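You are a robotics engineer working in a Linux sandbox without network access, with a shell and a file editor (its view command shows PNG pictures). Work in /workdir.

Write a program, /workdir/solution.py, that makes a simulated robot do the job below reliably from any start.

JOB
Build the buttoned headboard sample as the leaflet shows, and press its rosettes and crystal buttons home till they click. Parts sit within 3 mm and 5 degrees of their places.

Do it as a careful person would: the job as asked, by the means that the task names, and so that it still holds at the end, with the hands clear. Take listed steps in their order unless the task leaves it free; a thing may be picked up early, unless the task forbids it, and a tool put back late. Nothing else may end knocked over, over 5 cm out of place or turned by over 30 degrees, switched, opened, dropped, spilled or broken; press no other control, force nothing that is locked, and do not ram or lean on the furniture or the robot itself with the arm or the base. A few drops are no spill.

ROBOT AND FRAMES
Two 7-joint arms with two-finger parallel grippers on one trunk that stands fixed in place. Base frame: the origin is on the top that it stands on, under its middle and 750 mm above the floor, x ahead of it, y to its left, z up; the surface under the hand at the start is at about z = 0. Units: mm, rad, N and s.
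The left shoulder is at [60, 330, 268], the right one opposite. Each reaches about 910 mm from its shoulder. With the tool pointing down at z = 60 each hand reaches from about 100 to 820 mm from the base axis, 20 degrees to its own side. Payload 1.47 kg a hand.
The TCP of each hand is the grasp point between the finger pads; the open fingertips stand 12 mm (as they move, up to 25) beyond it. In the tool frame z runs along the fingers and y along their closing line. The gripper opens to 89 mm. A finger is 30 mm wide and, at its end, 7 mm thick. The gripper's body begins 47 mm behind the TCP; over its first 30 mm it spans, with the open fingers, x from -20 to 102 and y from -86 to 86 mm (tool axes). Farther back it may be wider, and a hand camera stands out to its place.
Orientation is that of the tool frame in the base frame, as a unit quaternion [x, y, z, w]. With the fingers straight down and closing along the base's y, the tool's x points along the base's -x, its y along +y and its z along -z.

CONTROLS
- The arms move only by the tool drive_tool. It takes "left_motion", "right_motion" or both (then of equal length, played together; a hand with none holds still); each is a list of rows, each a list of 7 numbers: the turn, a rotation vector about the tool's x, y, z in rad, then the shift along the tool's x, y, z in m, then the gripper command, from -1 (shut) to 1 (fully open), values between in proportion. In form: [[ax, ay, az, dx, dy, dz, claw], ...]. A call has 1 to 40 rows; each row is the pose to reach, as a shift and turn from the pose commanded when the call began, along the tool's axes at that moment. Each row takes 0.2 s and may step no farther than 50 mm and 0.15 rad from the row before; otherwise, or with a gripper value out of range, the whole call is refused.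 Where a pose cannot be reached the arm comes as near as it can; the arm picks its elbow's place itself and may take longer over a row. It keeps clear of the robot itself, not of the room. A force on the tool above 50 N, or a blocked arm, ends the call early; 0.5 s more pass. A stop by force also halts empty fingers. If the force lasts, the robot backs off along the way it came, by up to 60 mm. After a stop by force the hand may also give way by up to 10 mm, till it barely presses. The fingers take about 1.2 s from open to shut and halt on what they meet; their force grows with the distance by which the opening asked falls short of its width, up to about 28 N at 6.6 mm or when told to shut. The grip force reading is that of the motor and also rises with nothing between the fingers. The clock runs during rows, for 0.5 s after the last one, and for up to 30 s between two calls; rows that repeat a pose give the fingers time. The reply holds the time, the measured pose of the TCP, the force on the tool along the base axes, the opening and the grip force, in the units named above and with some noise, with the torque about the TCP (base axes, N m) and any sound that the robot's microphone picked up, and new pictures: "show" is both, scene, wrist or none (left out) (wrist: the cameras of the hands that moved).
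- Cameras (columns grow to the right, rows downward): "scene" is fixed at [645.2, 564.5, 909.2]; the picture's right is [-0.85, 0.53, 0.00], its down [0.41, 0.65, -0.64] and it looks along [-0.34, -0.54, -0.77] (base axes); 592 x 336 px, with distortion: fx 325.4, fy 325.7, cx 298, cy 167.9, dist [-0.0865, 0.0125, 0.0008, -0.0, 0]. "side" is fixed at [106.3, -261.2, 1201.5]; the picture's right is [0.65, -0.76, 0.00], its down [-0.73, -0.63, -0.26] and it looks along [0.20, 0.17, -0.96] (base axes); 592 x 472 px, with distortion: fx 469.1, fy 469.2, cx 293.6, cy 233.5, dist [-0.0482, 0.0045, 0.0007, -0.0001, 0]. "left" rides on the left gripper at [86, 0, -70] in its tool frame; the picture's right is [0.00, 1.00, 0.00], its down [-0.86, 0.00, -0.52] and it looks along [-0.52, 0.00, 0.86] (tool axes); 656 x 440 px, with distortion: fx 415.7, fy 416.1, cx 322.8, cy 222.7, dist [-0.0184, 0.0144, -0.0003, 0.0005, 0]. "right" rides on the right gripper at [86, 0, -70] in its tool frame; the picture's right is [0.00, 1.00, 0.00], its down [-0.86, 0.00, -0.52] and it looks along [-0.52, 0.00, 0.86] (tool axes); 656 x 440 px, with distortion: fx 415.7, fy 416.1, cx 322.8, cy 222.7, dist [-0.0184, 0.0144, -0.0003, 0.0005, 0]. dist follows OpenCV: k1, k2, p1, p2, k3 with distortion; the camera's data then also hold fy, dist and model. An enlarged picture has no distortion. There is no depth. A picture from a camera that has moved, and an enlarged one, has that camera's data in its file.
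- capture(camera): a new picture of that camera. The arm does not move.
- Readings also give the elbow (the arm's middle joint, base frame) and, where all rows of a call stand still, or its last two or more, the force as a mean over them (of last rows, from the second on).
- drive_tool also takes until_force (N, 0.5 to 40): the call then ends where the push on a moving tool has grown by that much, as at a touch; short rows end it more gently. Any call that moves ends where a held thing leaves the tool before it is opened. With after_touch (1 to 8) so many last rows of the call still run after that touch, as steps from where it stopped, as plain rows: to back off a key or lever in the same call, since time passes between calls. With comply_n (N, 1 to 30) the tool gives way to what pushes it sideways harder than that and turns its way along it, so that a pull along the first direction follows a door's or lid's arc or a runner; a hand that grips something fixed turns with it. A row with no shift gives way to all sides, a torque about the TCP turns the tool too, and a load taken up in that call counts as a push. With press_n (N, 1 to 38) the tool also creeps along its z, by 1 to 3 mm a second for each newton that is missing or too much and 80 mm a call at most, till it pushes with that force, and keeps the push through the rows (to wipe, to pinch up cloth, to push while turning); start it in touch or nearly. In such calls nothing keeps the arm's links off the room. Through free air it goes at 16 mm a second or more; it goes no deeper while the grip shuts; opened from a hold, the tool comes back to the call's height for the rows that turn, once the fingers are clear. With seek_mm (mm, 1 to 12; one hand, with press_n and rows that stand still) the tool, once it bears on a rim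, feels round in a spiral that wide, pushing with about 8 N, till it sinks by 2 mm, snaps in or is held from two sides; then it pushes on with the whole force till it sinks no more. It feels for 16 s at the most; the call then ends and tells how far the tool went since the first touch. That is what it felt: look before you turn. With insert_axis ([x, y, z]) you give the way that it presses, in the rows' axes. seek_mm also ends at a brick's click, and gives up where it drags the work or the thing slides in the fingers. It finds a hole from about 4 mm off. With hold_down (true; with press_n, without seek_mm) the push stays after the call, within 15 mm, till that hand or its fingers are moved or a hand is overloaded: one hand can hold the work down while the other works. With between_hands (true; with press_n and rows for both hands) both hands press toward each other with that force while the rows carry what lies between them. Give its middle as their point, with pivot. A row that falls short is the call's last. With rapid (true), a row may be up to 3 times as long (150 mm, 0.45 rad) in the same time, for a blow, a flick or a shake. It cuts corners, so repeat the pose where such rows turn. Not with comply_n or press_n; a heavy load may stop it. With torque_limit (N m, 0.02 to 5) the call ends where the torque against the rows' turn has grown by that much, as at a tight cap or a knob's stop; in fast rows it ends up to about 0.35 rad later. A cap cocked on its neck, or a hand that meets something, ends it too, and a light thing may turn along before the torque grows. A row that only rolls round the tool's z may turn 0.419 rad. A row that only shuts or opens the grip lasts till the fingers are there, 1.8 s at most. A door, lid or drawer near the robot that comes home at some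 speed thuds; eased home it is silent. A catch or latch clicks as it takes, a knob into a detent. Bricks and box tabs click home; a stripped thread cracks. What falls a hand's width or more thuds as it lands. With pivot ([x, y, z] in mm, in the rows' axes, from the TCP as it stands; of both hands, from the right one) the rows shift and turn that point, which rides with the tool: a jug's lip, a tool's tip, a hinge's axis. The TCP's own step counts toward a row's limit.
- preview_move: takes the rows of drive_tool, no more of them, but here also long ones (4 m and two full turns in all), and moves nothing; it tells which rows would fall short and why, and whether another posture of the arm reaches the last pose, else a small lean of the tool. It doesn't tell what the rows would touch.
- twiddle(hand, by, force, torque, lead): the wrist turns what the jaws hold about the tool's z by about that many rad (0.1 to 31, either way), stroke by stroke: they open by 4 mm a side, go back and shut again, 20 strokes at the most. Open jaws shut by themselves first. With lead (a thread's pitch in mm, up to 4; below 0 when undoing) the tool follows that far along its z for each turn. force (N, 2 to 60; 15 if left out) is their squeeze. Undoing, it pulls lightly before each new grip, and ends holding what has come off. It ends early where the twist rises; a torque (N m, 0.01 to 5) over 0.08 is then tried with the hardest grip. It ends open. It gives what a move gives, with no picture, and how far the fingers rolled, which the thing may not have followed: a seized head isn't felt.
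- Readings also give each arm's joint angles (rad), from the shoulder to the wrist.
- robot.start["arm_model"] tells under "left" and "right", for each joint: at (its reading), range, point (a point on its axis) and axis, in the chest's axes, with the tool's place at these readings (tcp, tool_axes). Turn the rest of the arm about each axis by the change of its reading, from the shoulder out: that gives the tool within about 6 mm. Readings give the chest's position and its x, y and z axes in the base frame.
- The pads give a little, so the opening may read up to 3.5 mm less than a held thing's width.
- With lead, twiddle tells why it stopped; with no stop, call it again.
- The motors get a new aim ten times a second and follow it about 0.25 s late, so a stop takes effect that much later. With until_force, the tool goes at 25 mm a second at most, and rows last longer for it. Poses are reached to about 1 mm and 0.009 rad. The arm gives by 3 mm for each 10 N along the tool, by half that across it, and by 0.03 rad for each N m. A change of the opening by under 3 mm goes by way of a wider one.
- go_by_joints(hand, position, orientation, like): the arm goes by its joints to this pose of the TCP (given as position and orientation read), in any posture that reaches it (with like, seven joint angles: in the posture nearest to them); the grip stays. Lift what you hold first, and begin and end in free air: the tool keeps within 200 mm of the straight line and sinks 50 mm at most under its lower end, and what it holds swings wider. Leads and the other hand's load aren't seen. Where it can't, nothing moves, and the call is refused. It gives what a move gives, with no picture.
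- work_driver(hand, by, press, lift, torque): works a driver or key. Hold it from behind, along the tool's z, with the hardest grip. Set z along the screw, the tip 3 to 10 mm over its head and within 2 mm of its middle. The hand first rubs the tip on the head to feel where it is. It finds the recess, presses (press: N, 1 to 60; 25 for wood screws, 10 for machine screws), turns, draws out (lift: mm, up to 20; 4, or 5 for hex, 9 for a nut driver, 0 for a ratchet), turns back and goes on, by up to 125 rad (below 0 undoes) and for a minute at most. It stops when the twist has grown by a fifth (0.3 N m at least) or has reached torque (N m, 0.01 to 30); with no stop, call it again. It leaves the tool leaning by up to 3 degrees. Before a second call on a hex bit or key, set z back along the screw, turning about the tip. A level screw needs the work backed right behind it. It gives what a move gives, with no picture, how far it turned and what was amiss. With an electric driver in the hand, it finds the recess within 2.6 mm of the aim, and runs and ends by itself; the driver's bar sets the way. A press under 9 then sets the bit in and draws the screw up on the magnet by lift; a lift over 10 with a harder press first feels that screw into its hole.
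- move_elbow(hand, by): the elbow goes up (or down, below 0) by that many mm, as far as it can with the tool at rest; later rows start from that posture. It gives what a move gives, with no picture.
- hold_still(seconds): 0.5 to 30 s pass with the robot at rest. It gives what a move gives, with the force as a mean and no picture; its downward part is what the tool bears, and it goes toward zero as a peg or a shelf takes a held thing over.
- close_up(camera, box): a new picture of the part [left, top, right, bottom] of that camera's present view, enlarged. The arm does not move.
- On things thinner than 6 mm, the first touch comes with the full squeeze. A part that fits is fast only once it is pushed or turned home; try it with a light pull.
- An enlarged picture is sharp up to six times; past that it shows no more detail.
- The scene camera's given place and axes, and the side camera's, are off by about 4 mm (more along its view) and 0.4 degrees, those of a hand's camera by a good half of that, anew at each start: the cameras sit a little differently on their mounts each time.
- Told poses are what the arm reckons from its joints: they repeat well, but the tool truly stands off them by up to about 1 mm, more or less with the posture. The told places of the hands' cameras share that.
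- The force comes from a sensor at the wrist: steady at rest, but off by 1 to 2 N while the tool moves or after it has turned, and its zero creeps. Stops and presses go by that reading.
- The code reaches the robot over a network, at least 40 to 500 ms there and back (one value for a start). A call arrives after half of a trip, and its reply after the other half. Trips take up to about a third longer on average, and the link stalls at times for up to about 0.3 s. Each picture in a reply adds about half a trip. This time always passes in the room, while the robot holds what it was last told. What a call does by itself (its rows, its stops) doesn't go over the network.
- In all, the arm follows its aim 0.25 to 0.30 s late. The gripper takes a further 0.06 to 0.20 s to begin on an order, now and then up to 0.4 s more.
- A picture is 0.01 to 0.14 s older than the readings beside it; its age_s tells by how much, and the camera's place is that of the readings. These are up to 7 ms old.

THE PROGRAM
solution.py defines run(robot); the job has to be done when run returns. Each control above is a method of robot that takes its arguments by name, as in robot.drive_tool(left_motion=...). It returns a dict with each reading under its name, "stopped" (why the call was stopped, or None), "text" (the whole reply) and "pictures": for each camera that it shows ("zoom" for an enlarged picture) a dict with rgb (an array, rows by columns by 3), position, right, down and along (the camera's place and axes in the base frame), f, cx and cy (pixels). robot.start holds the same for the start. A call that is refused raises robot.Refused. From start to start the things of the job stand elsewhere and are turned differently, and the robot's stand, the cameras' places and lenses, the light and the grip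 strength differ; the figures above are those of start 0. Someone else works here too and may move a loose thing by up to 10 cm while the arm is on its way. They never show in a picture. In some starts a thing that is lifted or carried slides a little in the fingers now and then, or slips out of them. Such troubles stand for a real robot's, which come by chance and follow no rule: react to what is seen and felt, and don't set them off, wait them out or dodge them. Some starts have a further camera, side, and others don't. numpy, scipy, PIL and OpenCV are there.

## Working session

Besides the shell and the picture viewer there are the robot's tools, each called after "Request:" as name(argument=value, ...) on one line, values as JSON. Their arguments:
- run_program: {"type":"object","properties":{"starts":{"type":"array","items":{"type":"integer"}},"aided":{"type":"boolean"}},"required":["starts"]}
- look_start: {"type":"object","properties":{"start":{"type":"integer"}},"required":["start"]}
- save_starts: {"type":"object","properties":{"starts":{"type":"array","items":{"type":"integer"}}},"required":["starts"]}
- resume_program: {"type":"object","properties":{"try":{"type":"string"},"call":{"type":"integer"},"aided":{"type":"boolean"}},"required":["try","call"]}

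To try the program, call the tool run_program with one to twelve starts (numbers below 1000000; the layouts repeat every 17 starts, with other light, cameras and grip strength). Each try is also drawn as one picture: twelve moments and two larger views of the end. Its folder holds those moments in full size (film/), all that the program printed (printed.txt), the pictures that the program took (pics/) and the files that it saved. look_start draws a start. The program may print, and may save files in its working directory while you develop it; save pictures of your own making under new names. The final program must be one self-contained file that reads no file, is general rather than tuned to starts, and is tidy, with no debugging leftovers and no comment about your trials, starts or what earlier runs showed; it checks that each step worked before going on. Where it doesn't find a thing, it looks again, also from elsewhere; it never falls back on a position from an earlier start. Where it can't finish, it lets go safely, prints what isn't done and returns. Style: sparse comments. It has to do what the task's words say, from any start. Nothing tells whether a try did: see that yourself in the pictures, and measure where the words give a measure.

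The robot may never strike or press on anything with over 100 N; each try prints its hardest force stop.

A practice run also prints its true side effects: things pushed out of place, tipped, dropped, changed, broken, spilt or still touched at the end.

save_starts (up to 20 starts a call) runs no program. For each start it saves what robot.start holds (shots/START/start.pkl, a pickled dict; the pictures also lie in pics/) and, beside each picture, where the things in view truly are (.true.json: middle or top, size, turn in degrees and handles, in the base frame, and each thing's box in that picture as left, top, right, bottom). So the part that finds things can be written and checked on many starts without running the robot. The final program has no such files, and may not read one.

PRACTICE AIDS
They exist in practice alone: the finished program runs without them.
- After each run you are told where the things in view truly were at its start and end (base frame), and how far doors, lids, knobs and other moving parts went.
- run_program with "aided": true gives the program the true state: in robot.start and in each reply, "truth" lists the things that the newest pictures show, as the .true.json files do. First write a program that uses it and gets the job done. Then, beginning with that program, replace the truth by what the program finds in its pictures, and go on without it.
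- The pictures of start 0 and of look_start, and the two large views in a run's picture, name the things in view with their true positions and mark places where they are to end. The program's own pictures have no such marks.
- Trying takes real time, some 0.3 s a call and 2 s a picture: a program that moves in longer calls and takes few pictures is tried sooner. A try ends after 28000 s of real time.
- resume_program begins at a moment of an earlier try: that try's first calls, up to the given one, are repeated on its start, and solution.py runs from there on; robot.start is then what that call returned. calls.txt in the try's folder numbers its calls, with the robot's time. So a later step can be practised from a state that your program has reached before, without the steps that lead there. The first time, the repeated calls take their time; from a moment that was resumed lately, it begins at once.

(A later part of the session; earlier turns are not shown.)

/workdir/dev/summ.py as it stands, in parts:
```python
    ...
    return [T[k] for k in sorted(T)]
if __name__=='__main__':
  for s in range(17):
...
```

View /workdir/dev/scenes0.png

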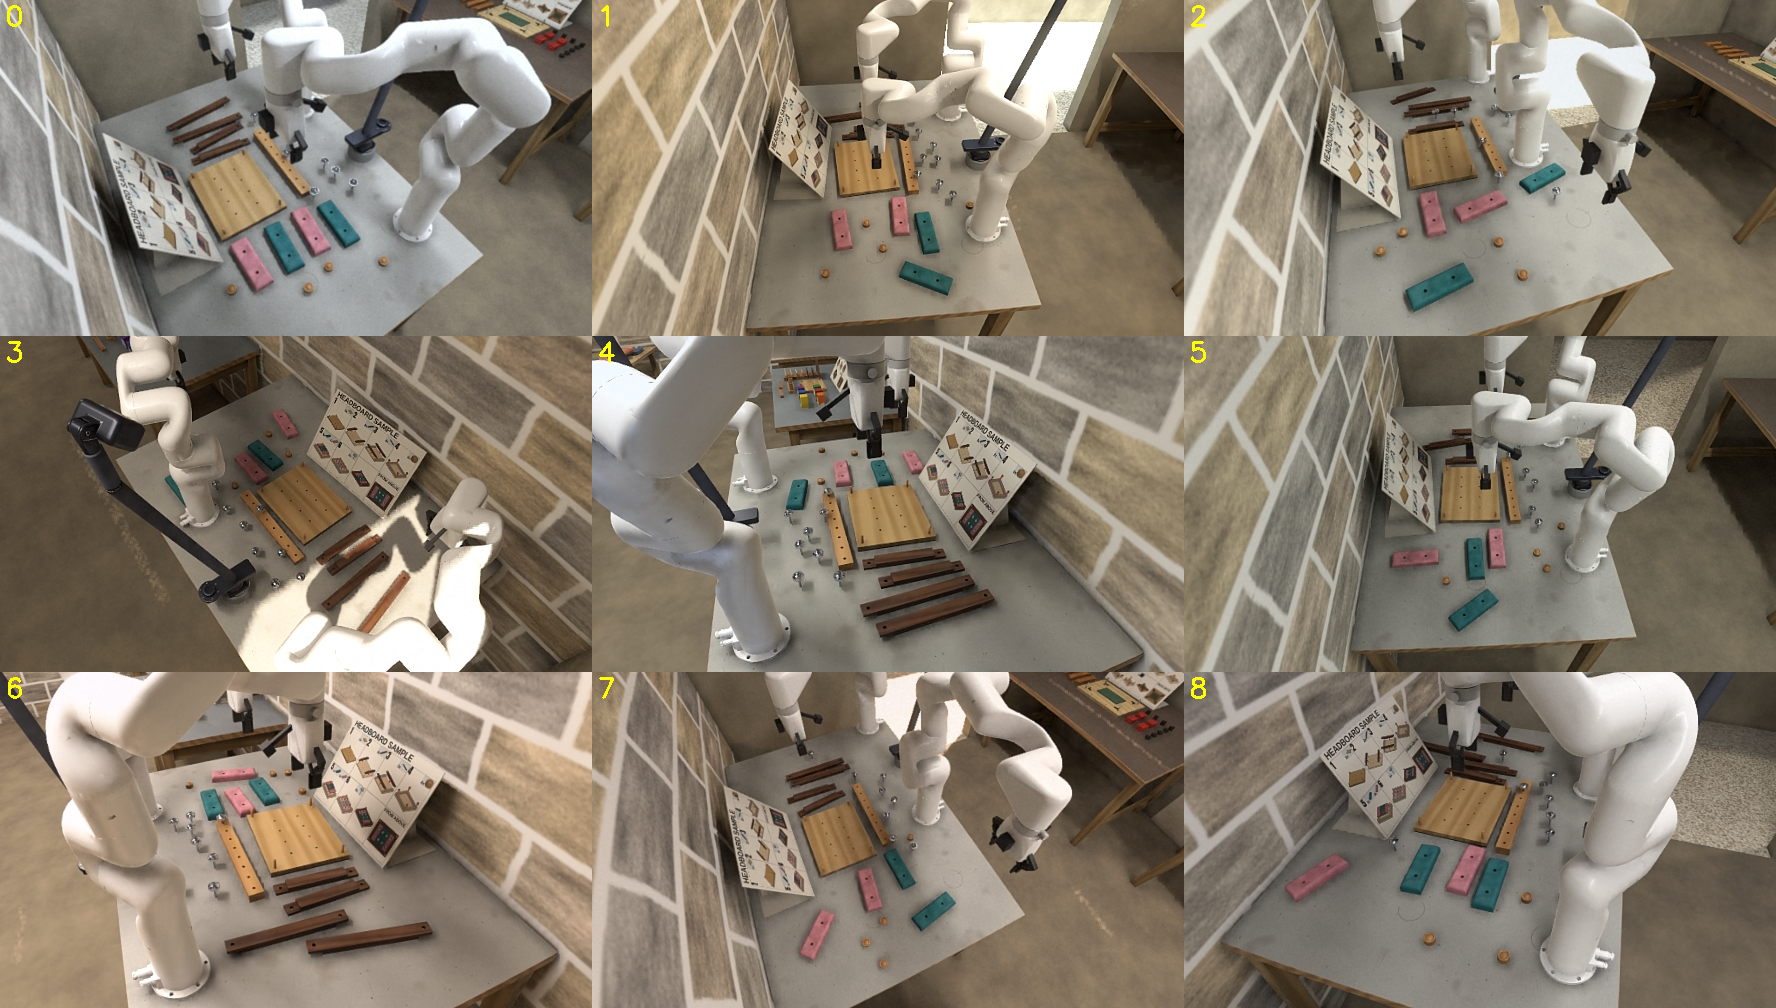

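View /workdir/dev/scenes1.png

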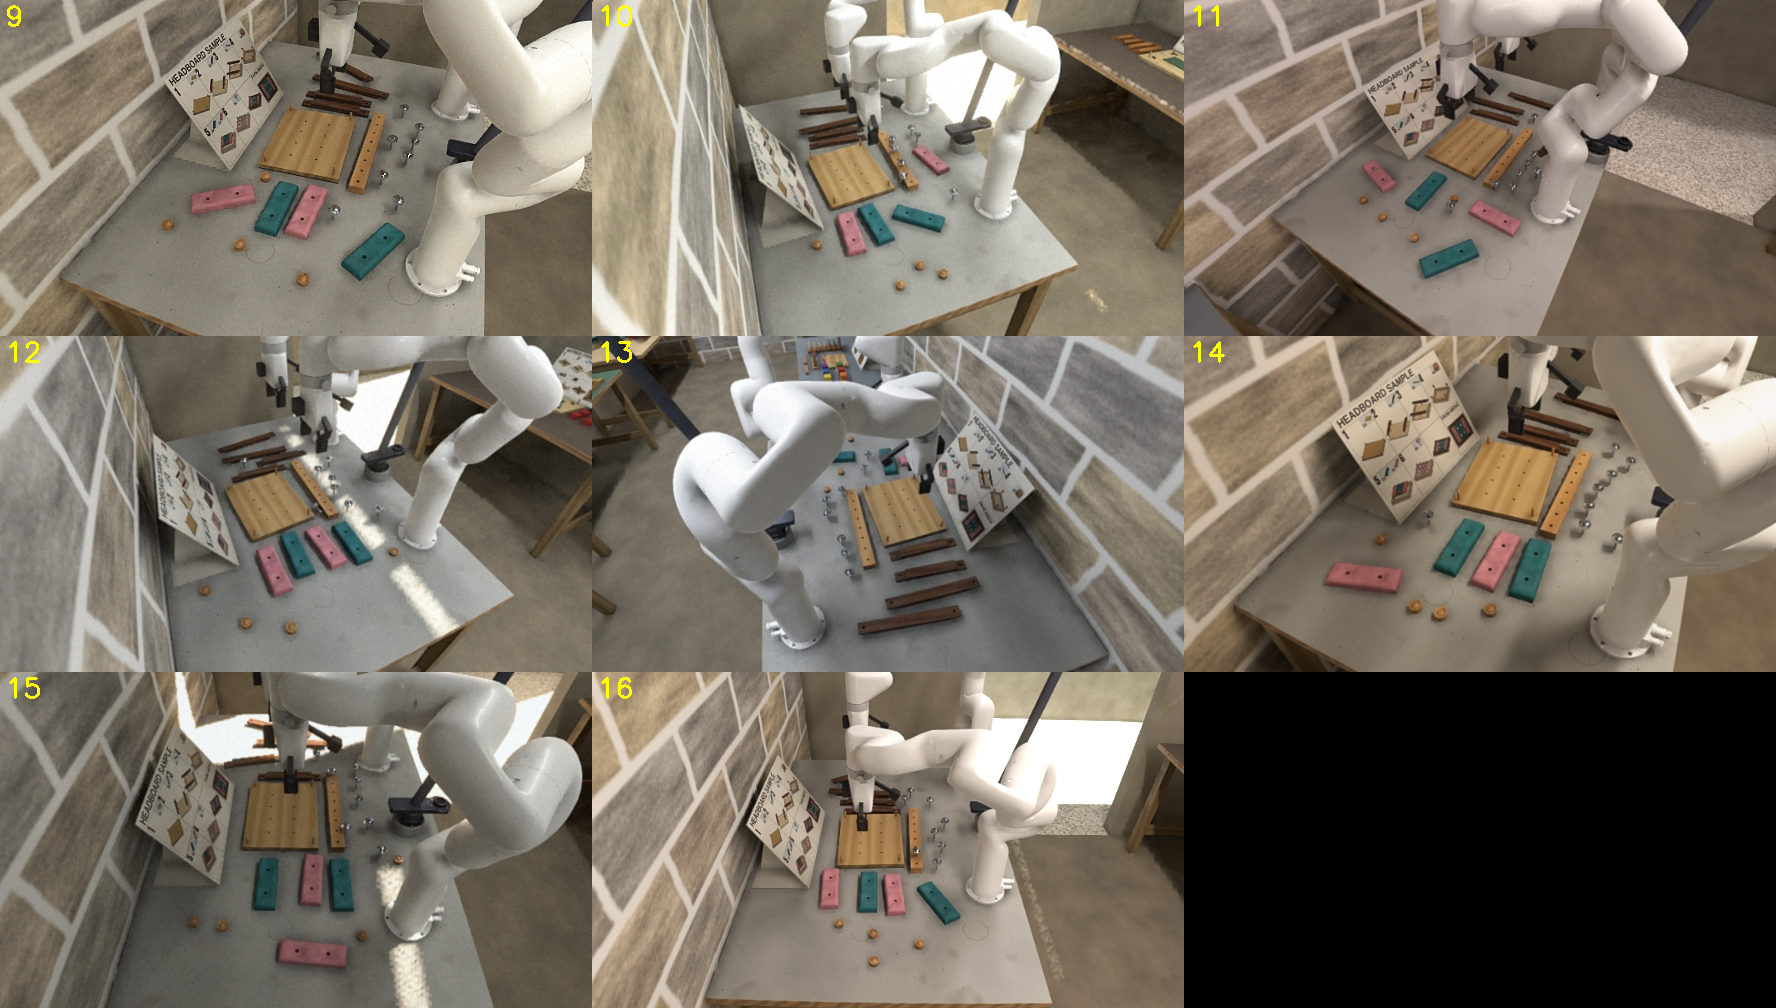

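```bash
cd /workdir; cat > dev/base.py <<'E'
import numpy as np, cv2, pickle
from scipy.spatial.transform import Rotation as Rot

def down(yaw=0.0, tilt=0.0):
    """Tool axes: fingers down, turned by yaw about the vertical."""
    return Rot.from_euler('z', yaw).as_matrix() @ Rot.from_euler('y', -tilt).as_matrix() @ np.diag([-1.0, 1.0, -1.0])

class Arm:
    def __init__(s, robot, name):
        s.r=robot; s.n=name
        s.p=np.array(robot.start[name+'_position'],float)
        s.R=Rot.from_quat(robot.start[name+'_orientation']).as_matrix()
        s.g=1.0
    def rows(s, way, step=45, turn=0.14):
        rows=[]; p0,R0=s.p,s.R
        for p,R,g in way:
            p=np.array(p,float)
            rv=Rot.from_matrix(R0.T@R).as_rotvec()
            n=max(1,int(np.ceil(max(np.linalg.norm(p-p0)/step,np.linalg.norm(rv)/turn))))
            for i in range(1,n+1):
                pi=p0+(p-p0)*i/n; Ri=R0@Rot.from_rotvec(rv*i/n).as_matrix()
                rows.append([*Rot.from_matrix(s.R.T@Ri).as_rotvec(),*(s.R.T@(pi-s.p)/1000),g])
            p0,R0=p,R
        return [[float(v) for v in r] for r in rows]
    def go(s, p, R=None, g=None, step=45, **kw):
        R=s.R if R is None else R
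        g=s.g if g is None else g
        rows=s.rows([(p,R,g)],step)
        o=s.r.drive_tool(**{s.n+'_motion':rows},**kw)
        s.p=np.array(p,float); s.R=R; s.g=g
        print(s.n,np.round(p),'->',o[s.n+'_position'],o['stopped'],o['clock'])
        return o
E
cat dev/base.py > solution.py; cat >> solution.py <<'E'
def run(robot):
    L=Arm(robot,'left'); R=Arm(robot,'right')
    R.go([380,-400,350])
    o=L.go([520,-83,330],down(0,0.35),show='wrist')
    print(o['text'])
    for box in ([100,100,330,260],[330,100,560,260]):
        o=robot.close_up(camera='left',box=box)
        print(o['text'], {k:(v if k!='rgb' else v.shape) for k,v in o['pictures']['zoom'].items()})
    o=L.go([500,-83,350],down(0,0.1),show='wrist')
    o=L.go([560,-83,250],down(0,0.5),show='wrist')
    o=L.go([400,-83,250],down(0,-0.3),show='wrist')
    o=L.go([250,-83,200],down(0,-0.3),show='wrist')
    o=L.go([250,-83,100],down(0,0),show='wrist')
    o=L.go([400,300,120],down(0,0),show='wrist')
    o=R.go([400,-350,150],down(0,0),show='wrist')
E
```

```text
(no output)
```

Request:
run_program(starts=[0], aided=true)

```text
start 0: the program ran to its end; ended at 20 s after 11 calls; force stops 0; side effects: none; picture: runs/002_start0/film.png
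truly, at the start (base frame, mm): plywood backboard middle [479.0, -83.0, 24.0], turned -89.0 degrees; short stile middle [442.0, -285.0, 9.0], turned -3.0 degrees; long rail middle [436.0, -424.0, 9.0], turned -1.0 degrees; short stile middle [427.0, -358.0, 9.0], turned 9.0 degrees; long rail middle [434.0, -528.0, 9.0], turned -171.0 degrees; pink velvet pad middle [347.0, 173.0, 13.0], turned -5.0 degrees; teal velvet pad middle [258.0, 198.0, 13.0], turned -2.0 degrees; teal velvet pad middle [444.0, 176.0, 13.0], turned -4.0 degrees; pink velvet pad middle [552.0, 171.0, 13.0], turned 2.0 degrees; corner rosette middle [367.0, 300.0, 9.0], turned -26.0 degrees; corner rosette middle [633.0, 211.0, 9.0], turned -122.0 degrees; corner rosette middle [450.0, 320.0, 9.0], turned 154.0 degrees; corner rosette middle [222.0, 374.0, 9.0], turned -35.0 degrees; crystal stud button middle [265.0, 74.0, 25.0], turned 54.0 degrees; crystal stud button middle [161.0, -13.0, 25.0], turned 102.0 degrees; crystal stud button middle [184.0, -280.0, 25.0], turned -139.0 degrees
truly, at the end (base frame, mm): plywood backboard middle [479.0, -83.0, 24.0], turned -89.0 degrees; short stile middle [442.0, -285.0, 9.0], turned -3.0 degrees; long rail middle [436.0, -424.0, 9.0], turned -1.0 degrees; short stile middle [427.0, -358.0, 9.0], turned 9.0 degrees; long rail middle [434.0, -528.0, 9.0], turned -171.0 degrees; pink velvet pad middle [347.0, 173.0, 13.0], turned -5.0 degrees; teal velvet pad middle [258.0, 198.0, 13.0], turned -2.0 degrees; teal velvet pad middle [444.0, 176.0, 13.0], turned -4.0 degrees; pink velvet pad middle [552.0, 171.0, 13.0], turned 2.0 degrees; corner rosette middle [367.0, 300.0, 9.0], turned -26.0 degrees; corner rosette middle [633.0, 211.0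, 9.0], turned -122.0 degrees; corner rosette middle [450.0, 320.0, 9.0], turned 154.0 degrees; corner rosette middle [222.0, 374.0, 9.0], turned -35.0 degrees; crystal stud button middle [265.0, 74.0, 25.0], turned 54.0 degrees; crystal stud button middle [161.0, -13.0, 25.0], turned 102.0 degrees; crystal stud button middle [184.0, -280.0, 25.0], turned -139.0 degrees
right [ 380 -400  350] -> [380.3, -399.4, 350.3] None 2.0
left [520 -83 330] -> [520.0, -83.3, 330.3] None 4.6
clock: 4.6
left_position: [520.0, -83.3, 330.3]
left_orientation: [-0.001, 0.985, -0.002, 0.171]
left_ft_force: [-0.2, -0.1, -0.2]
left_ft_torque: [0.02, -0.04, 0.0]
left_opening: 88.8
left_finger_force: 0.0
left_joint angles: [0.813, 0.29, 0.003, 1.468, -0.271, 1.155, -2.243]
left_elbow: [152.1, 232.9, 534.1]
right_position: [380.4, -399.3, 349.9]
right_orientation: [0.0, 1.0, 0.0, 0.001]
right_ft_force: [0.2, 0.1, 0.1]
right_ft_torque: [-0.01, 0.02, 0.0]
right_opening: 88.8
right_finger_force: 0.1
right_joint angles: [1.155, -0.958, -0.787, 2.11, -0.634, 1.772, -2.656]
right_elbow: [6.0, -545.0, 466.8]
left joints allow a turn about the tool's z of: [0.873, -5.411]
chest position: [-0.1, 0.1, 268.1]
chest axes: [[1.0, 0.0, 0.0], [0.0, 1.0, 0.0], [0.0, 0.0, 1.0]]
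2.76 times; it has an f, cx and cy of its own {'position': array([416.1, -83.2, 367.7]), 'right': array([-6.0e-04,  1.0e+00, -2.6e-03]), 'down': array([0.6321, 0.0024, 0.7749]), 'along': array([ 0.7749, -0.0012, -0.6321]), 'f': 1148.0, 'cx': 627.4, 'cy': 340.1, 'age_s': 0.029, 'rgb': (444, 656, 3)}
2.76 times; it has an f, cx and cy of its own {'position': array([416.1, -83.2, 367.7]), 'right': array([-6.0e-04,  1.0e+00, -2.7e-03]), 'down': array([0.6321, 0.0024, 0.7749]), 'along': array([ 0.7749, -0.0012, -0.6321]), 'f': 1148.6, 'cx': -11.1, 'cy': 340.0, 'age_s': 0.049, 'rgb': (444, 656, 3)}
left [500 -83 350] -> [499.7, -83.1, 350.7] None 5.9
left [560 -83 250] -> [559.5, -83.0, 250.3] None 7.3
left [400 -83 250] -> [399.6, -83.7, 249.5] None 10.0
left [250 -83 200] -> [250.5, -82.9, 200.3] None 12.2
left [250 -83 100] -> [250.4, -83.5, 100.6] None 13.6
left [400 300 120] -> [400.5, 298.3, 120.1] None 17.1
right [ 400 -350  150] -> [399.5, -350.1, 150.1] None 19.5
```

```bash
cd /workdir; ls -R runs/002_start0 | head -60; cat runs/002_start0/calls.txt
```

```text
runs/002_start0:
calls.txt
film
film.png
pics
printed.txt
solution.py

runs/002_start0/film:
00_0s.png
01_0s.png
02_6s.png
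03_6s.png
04_6s.png
05_12s.png
06_12s.png
07_20s.png
08_20s.png
09_20s.png
10_20s.png
11_20s.png

runs/002_start0/pics:
000_left.json
000_left.png
000_right.json
000_right.png
000_scene.json
000_scene.png
000_side.json
000_side.png
002_left.json
002_left.png
003_zoom.json
003_zoom.png
004_zoom.json
004_zoom.png
005_left.json
005_left.png
007_left.json
007_left.png
008_left.json
008_left.png
009_left.json
009_left.png
011_left.json
011_left.png
012_left.json
012_left.png
013_right.json
013_right.png
1 2.0 s drive_tool
2 4.6 s drive_tool
3 4.8 s close_up
4 4.9 s close_up
5 5.9 s drive_tool
6 7.3 s drive_tool
7 10.0 s drive_tool
8 12.2 s drive_tool
9 13.6 s drive_tool
10 17.1 s drive_tool
11 19.5 s drive_tool
```

```bash
cd /workdir; cat > dev/mont.py <<'E'
import sys,cv2,numpy as np,os
def mont(files,out,cols=3,w=656,h=444):
    ims=[]
    for f in files:
        im=cv2.imread(f) if isinstance(f,str) else f
        s=min(w/im.shape[1],h/im.shape[0])
        im=cv2.resize(im,None,fx=s,fy=s,interpolation=cv2.INTER_AREA if s<1 else cv2.INTER_CUBIC)
        c=np.zeros((h,w,3),np.uint8); c[:im.shape[0],:im.shape[1]]=im[:h,:w]
        if isinstance(f,str): cv2.putText(c,os.path.basename(f)[:-4],(4,16),0,0.5,(0,255,255),1)
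        ims.append(c)
    while len(ims)%cols: ims.append(ims[0]*0)
    cv2.imwrite(out,np.vstack([np.hstack(ims[i:i+cols]) for i in range(0,len(ims),cols)]))
if __name__=='__main__':
    cols=int(sys.argv[1]); w=int(sys.argv[2])
    mont(sys.argv[3:],'/workdir/dev/m.png',cols,w,int(w*444/656))
E
cd runs/002_start0/pics; python3 /workdir/dev/mont.py 3 656 002_left.png 003_zoom.png 004_zoom.png 005_left.png 007_left.png 008_left.png 009_left.png 011_left.png 013_right.png
```

```text
(no output)
```

View /workdir/dev/m.png

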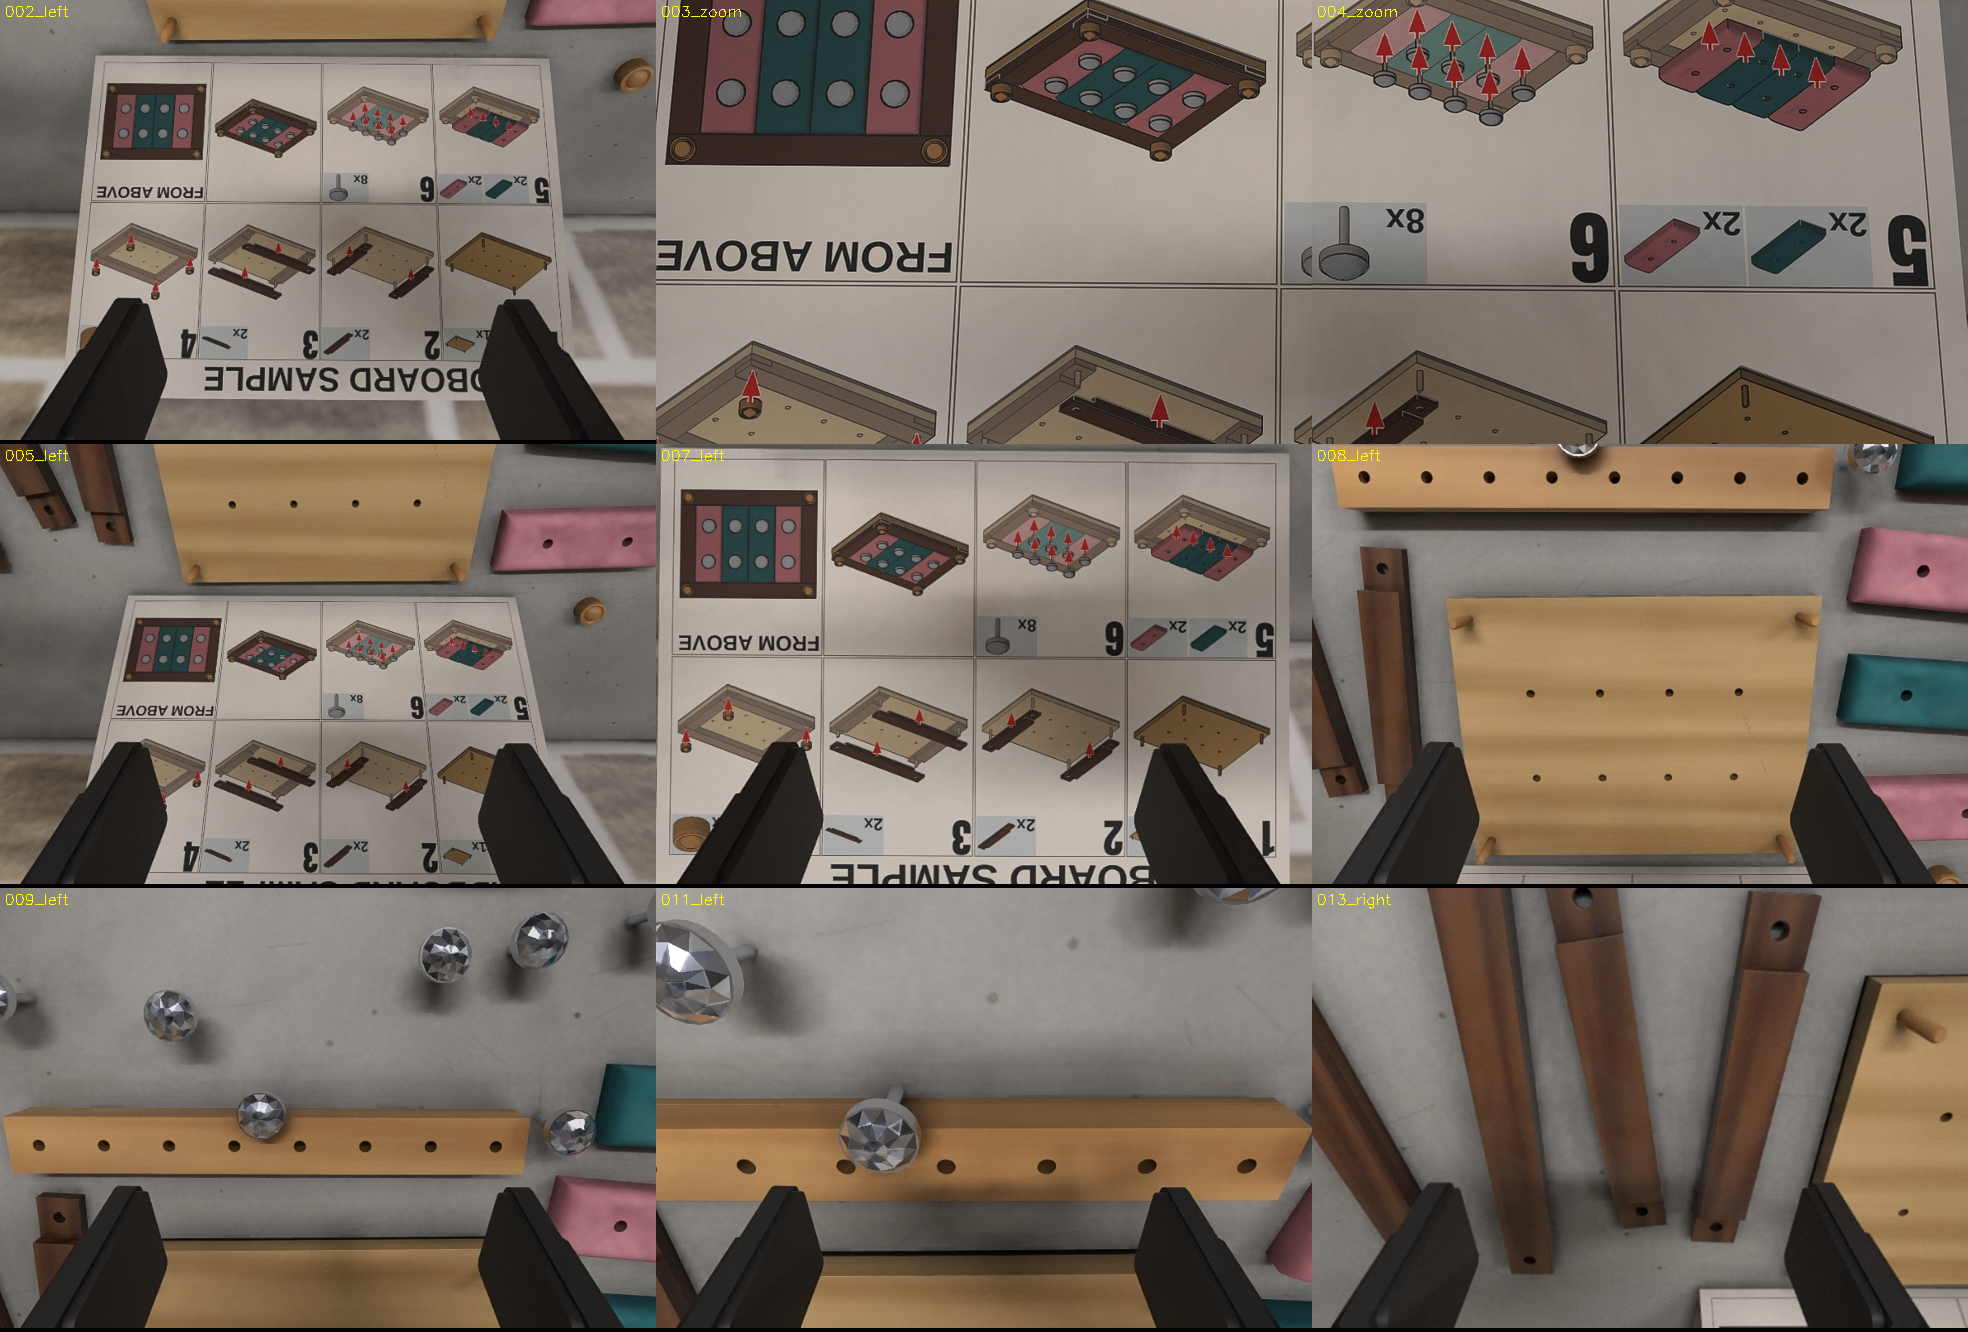

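```bash
cd /workdir; python3 -c "
import cv2
im=cv2.imread('runs/002_start0/pics/007_left.png')[::-1,::-1]
cv2.imwrite('dev/a.png',cv2.resize(im,None,fx=2.5,fy=2.5,interpolation=cv2.INTER_CUBIC))
import sys; sys.path.insert(0,'dev')
from mont import mont
mont([f'shots/{s}/pics/000_side.png' for s in range(1,10)],'dev/m.png',3,592,472)
mont([f'shots/{s}/pics/000_side.png' for s in range(10,17)],'dev/m2.png',3,592,472)
"
```

```text
(no output)
```

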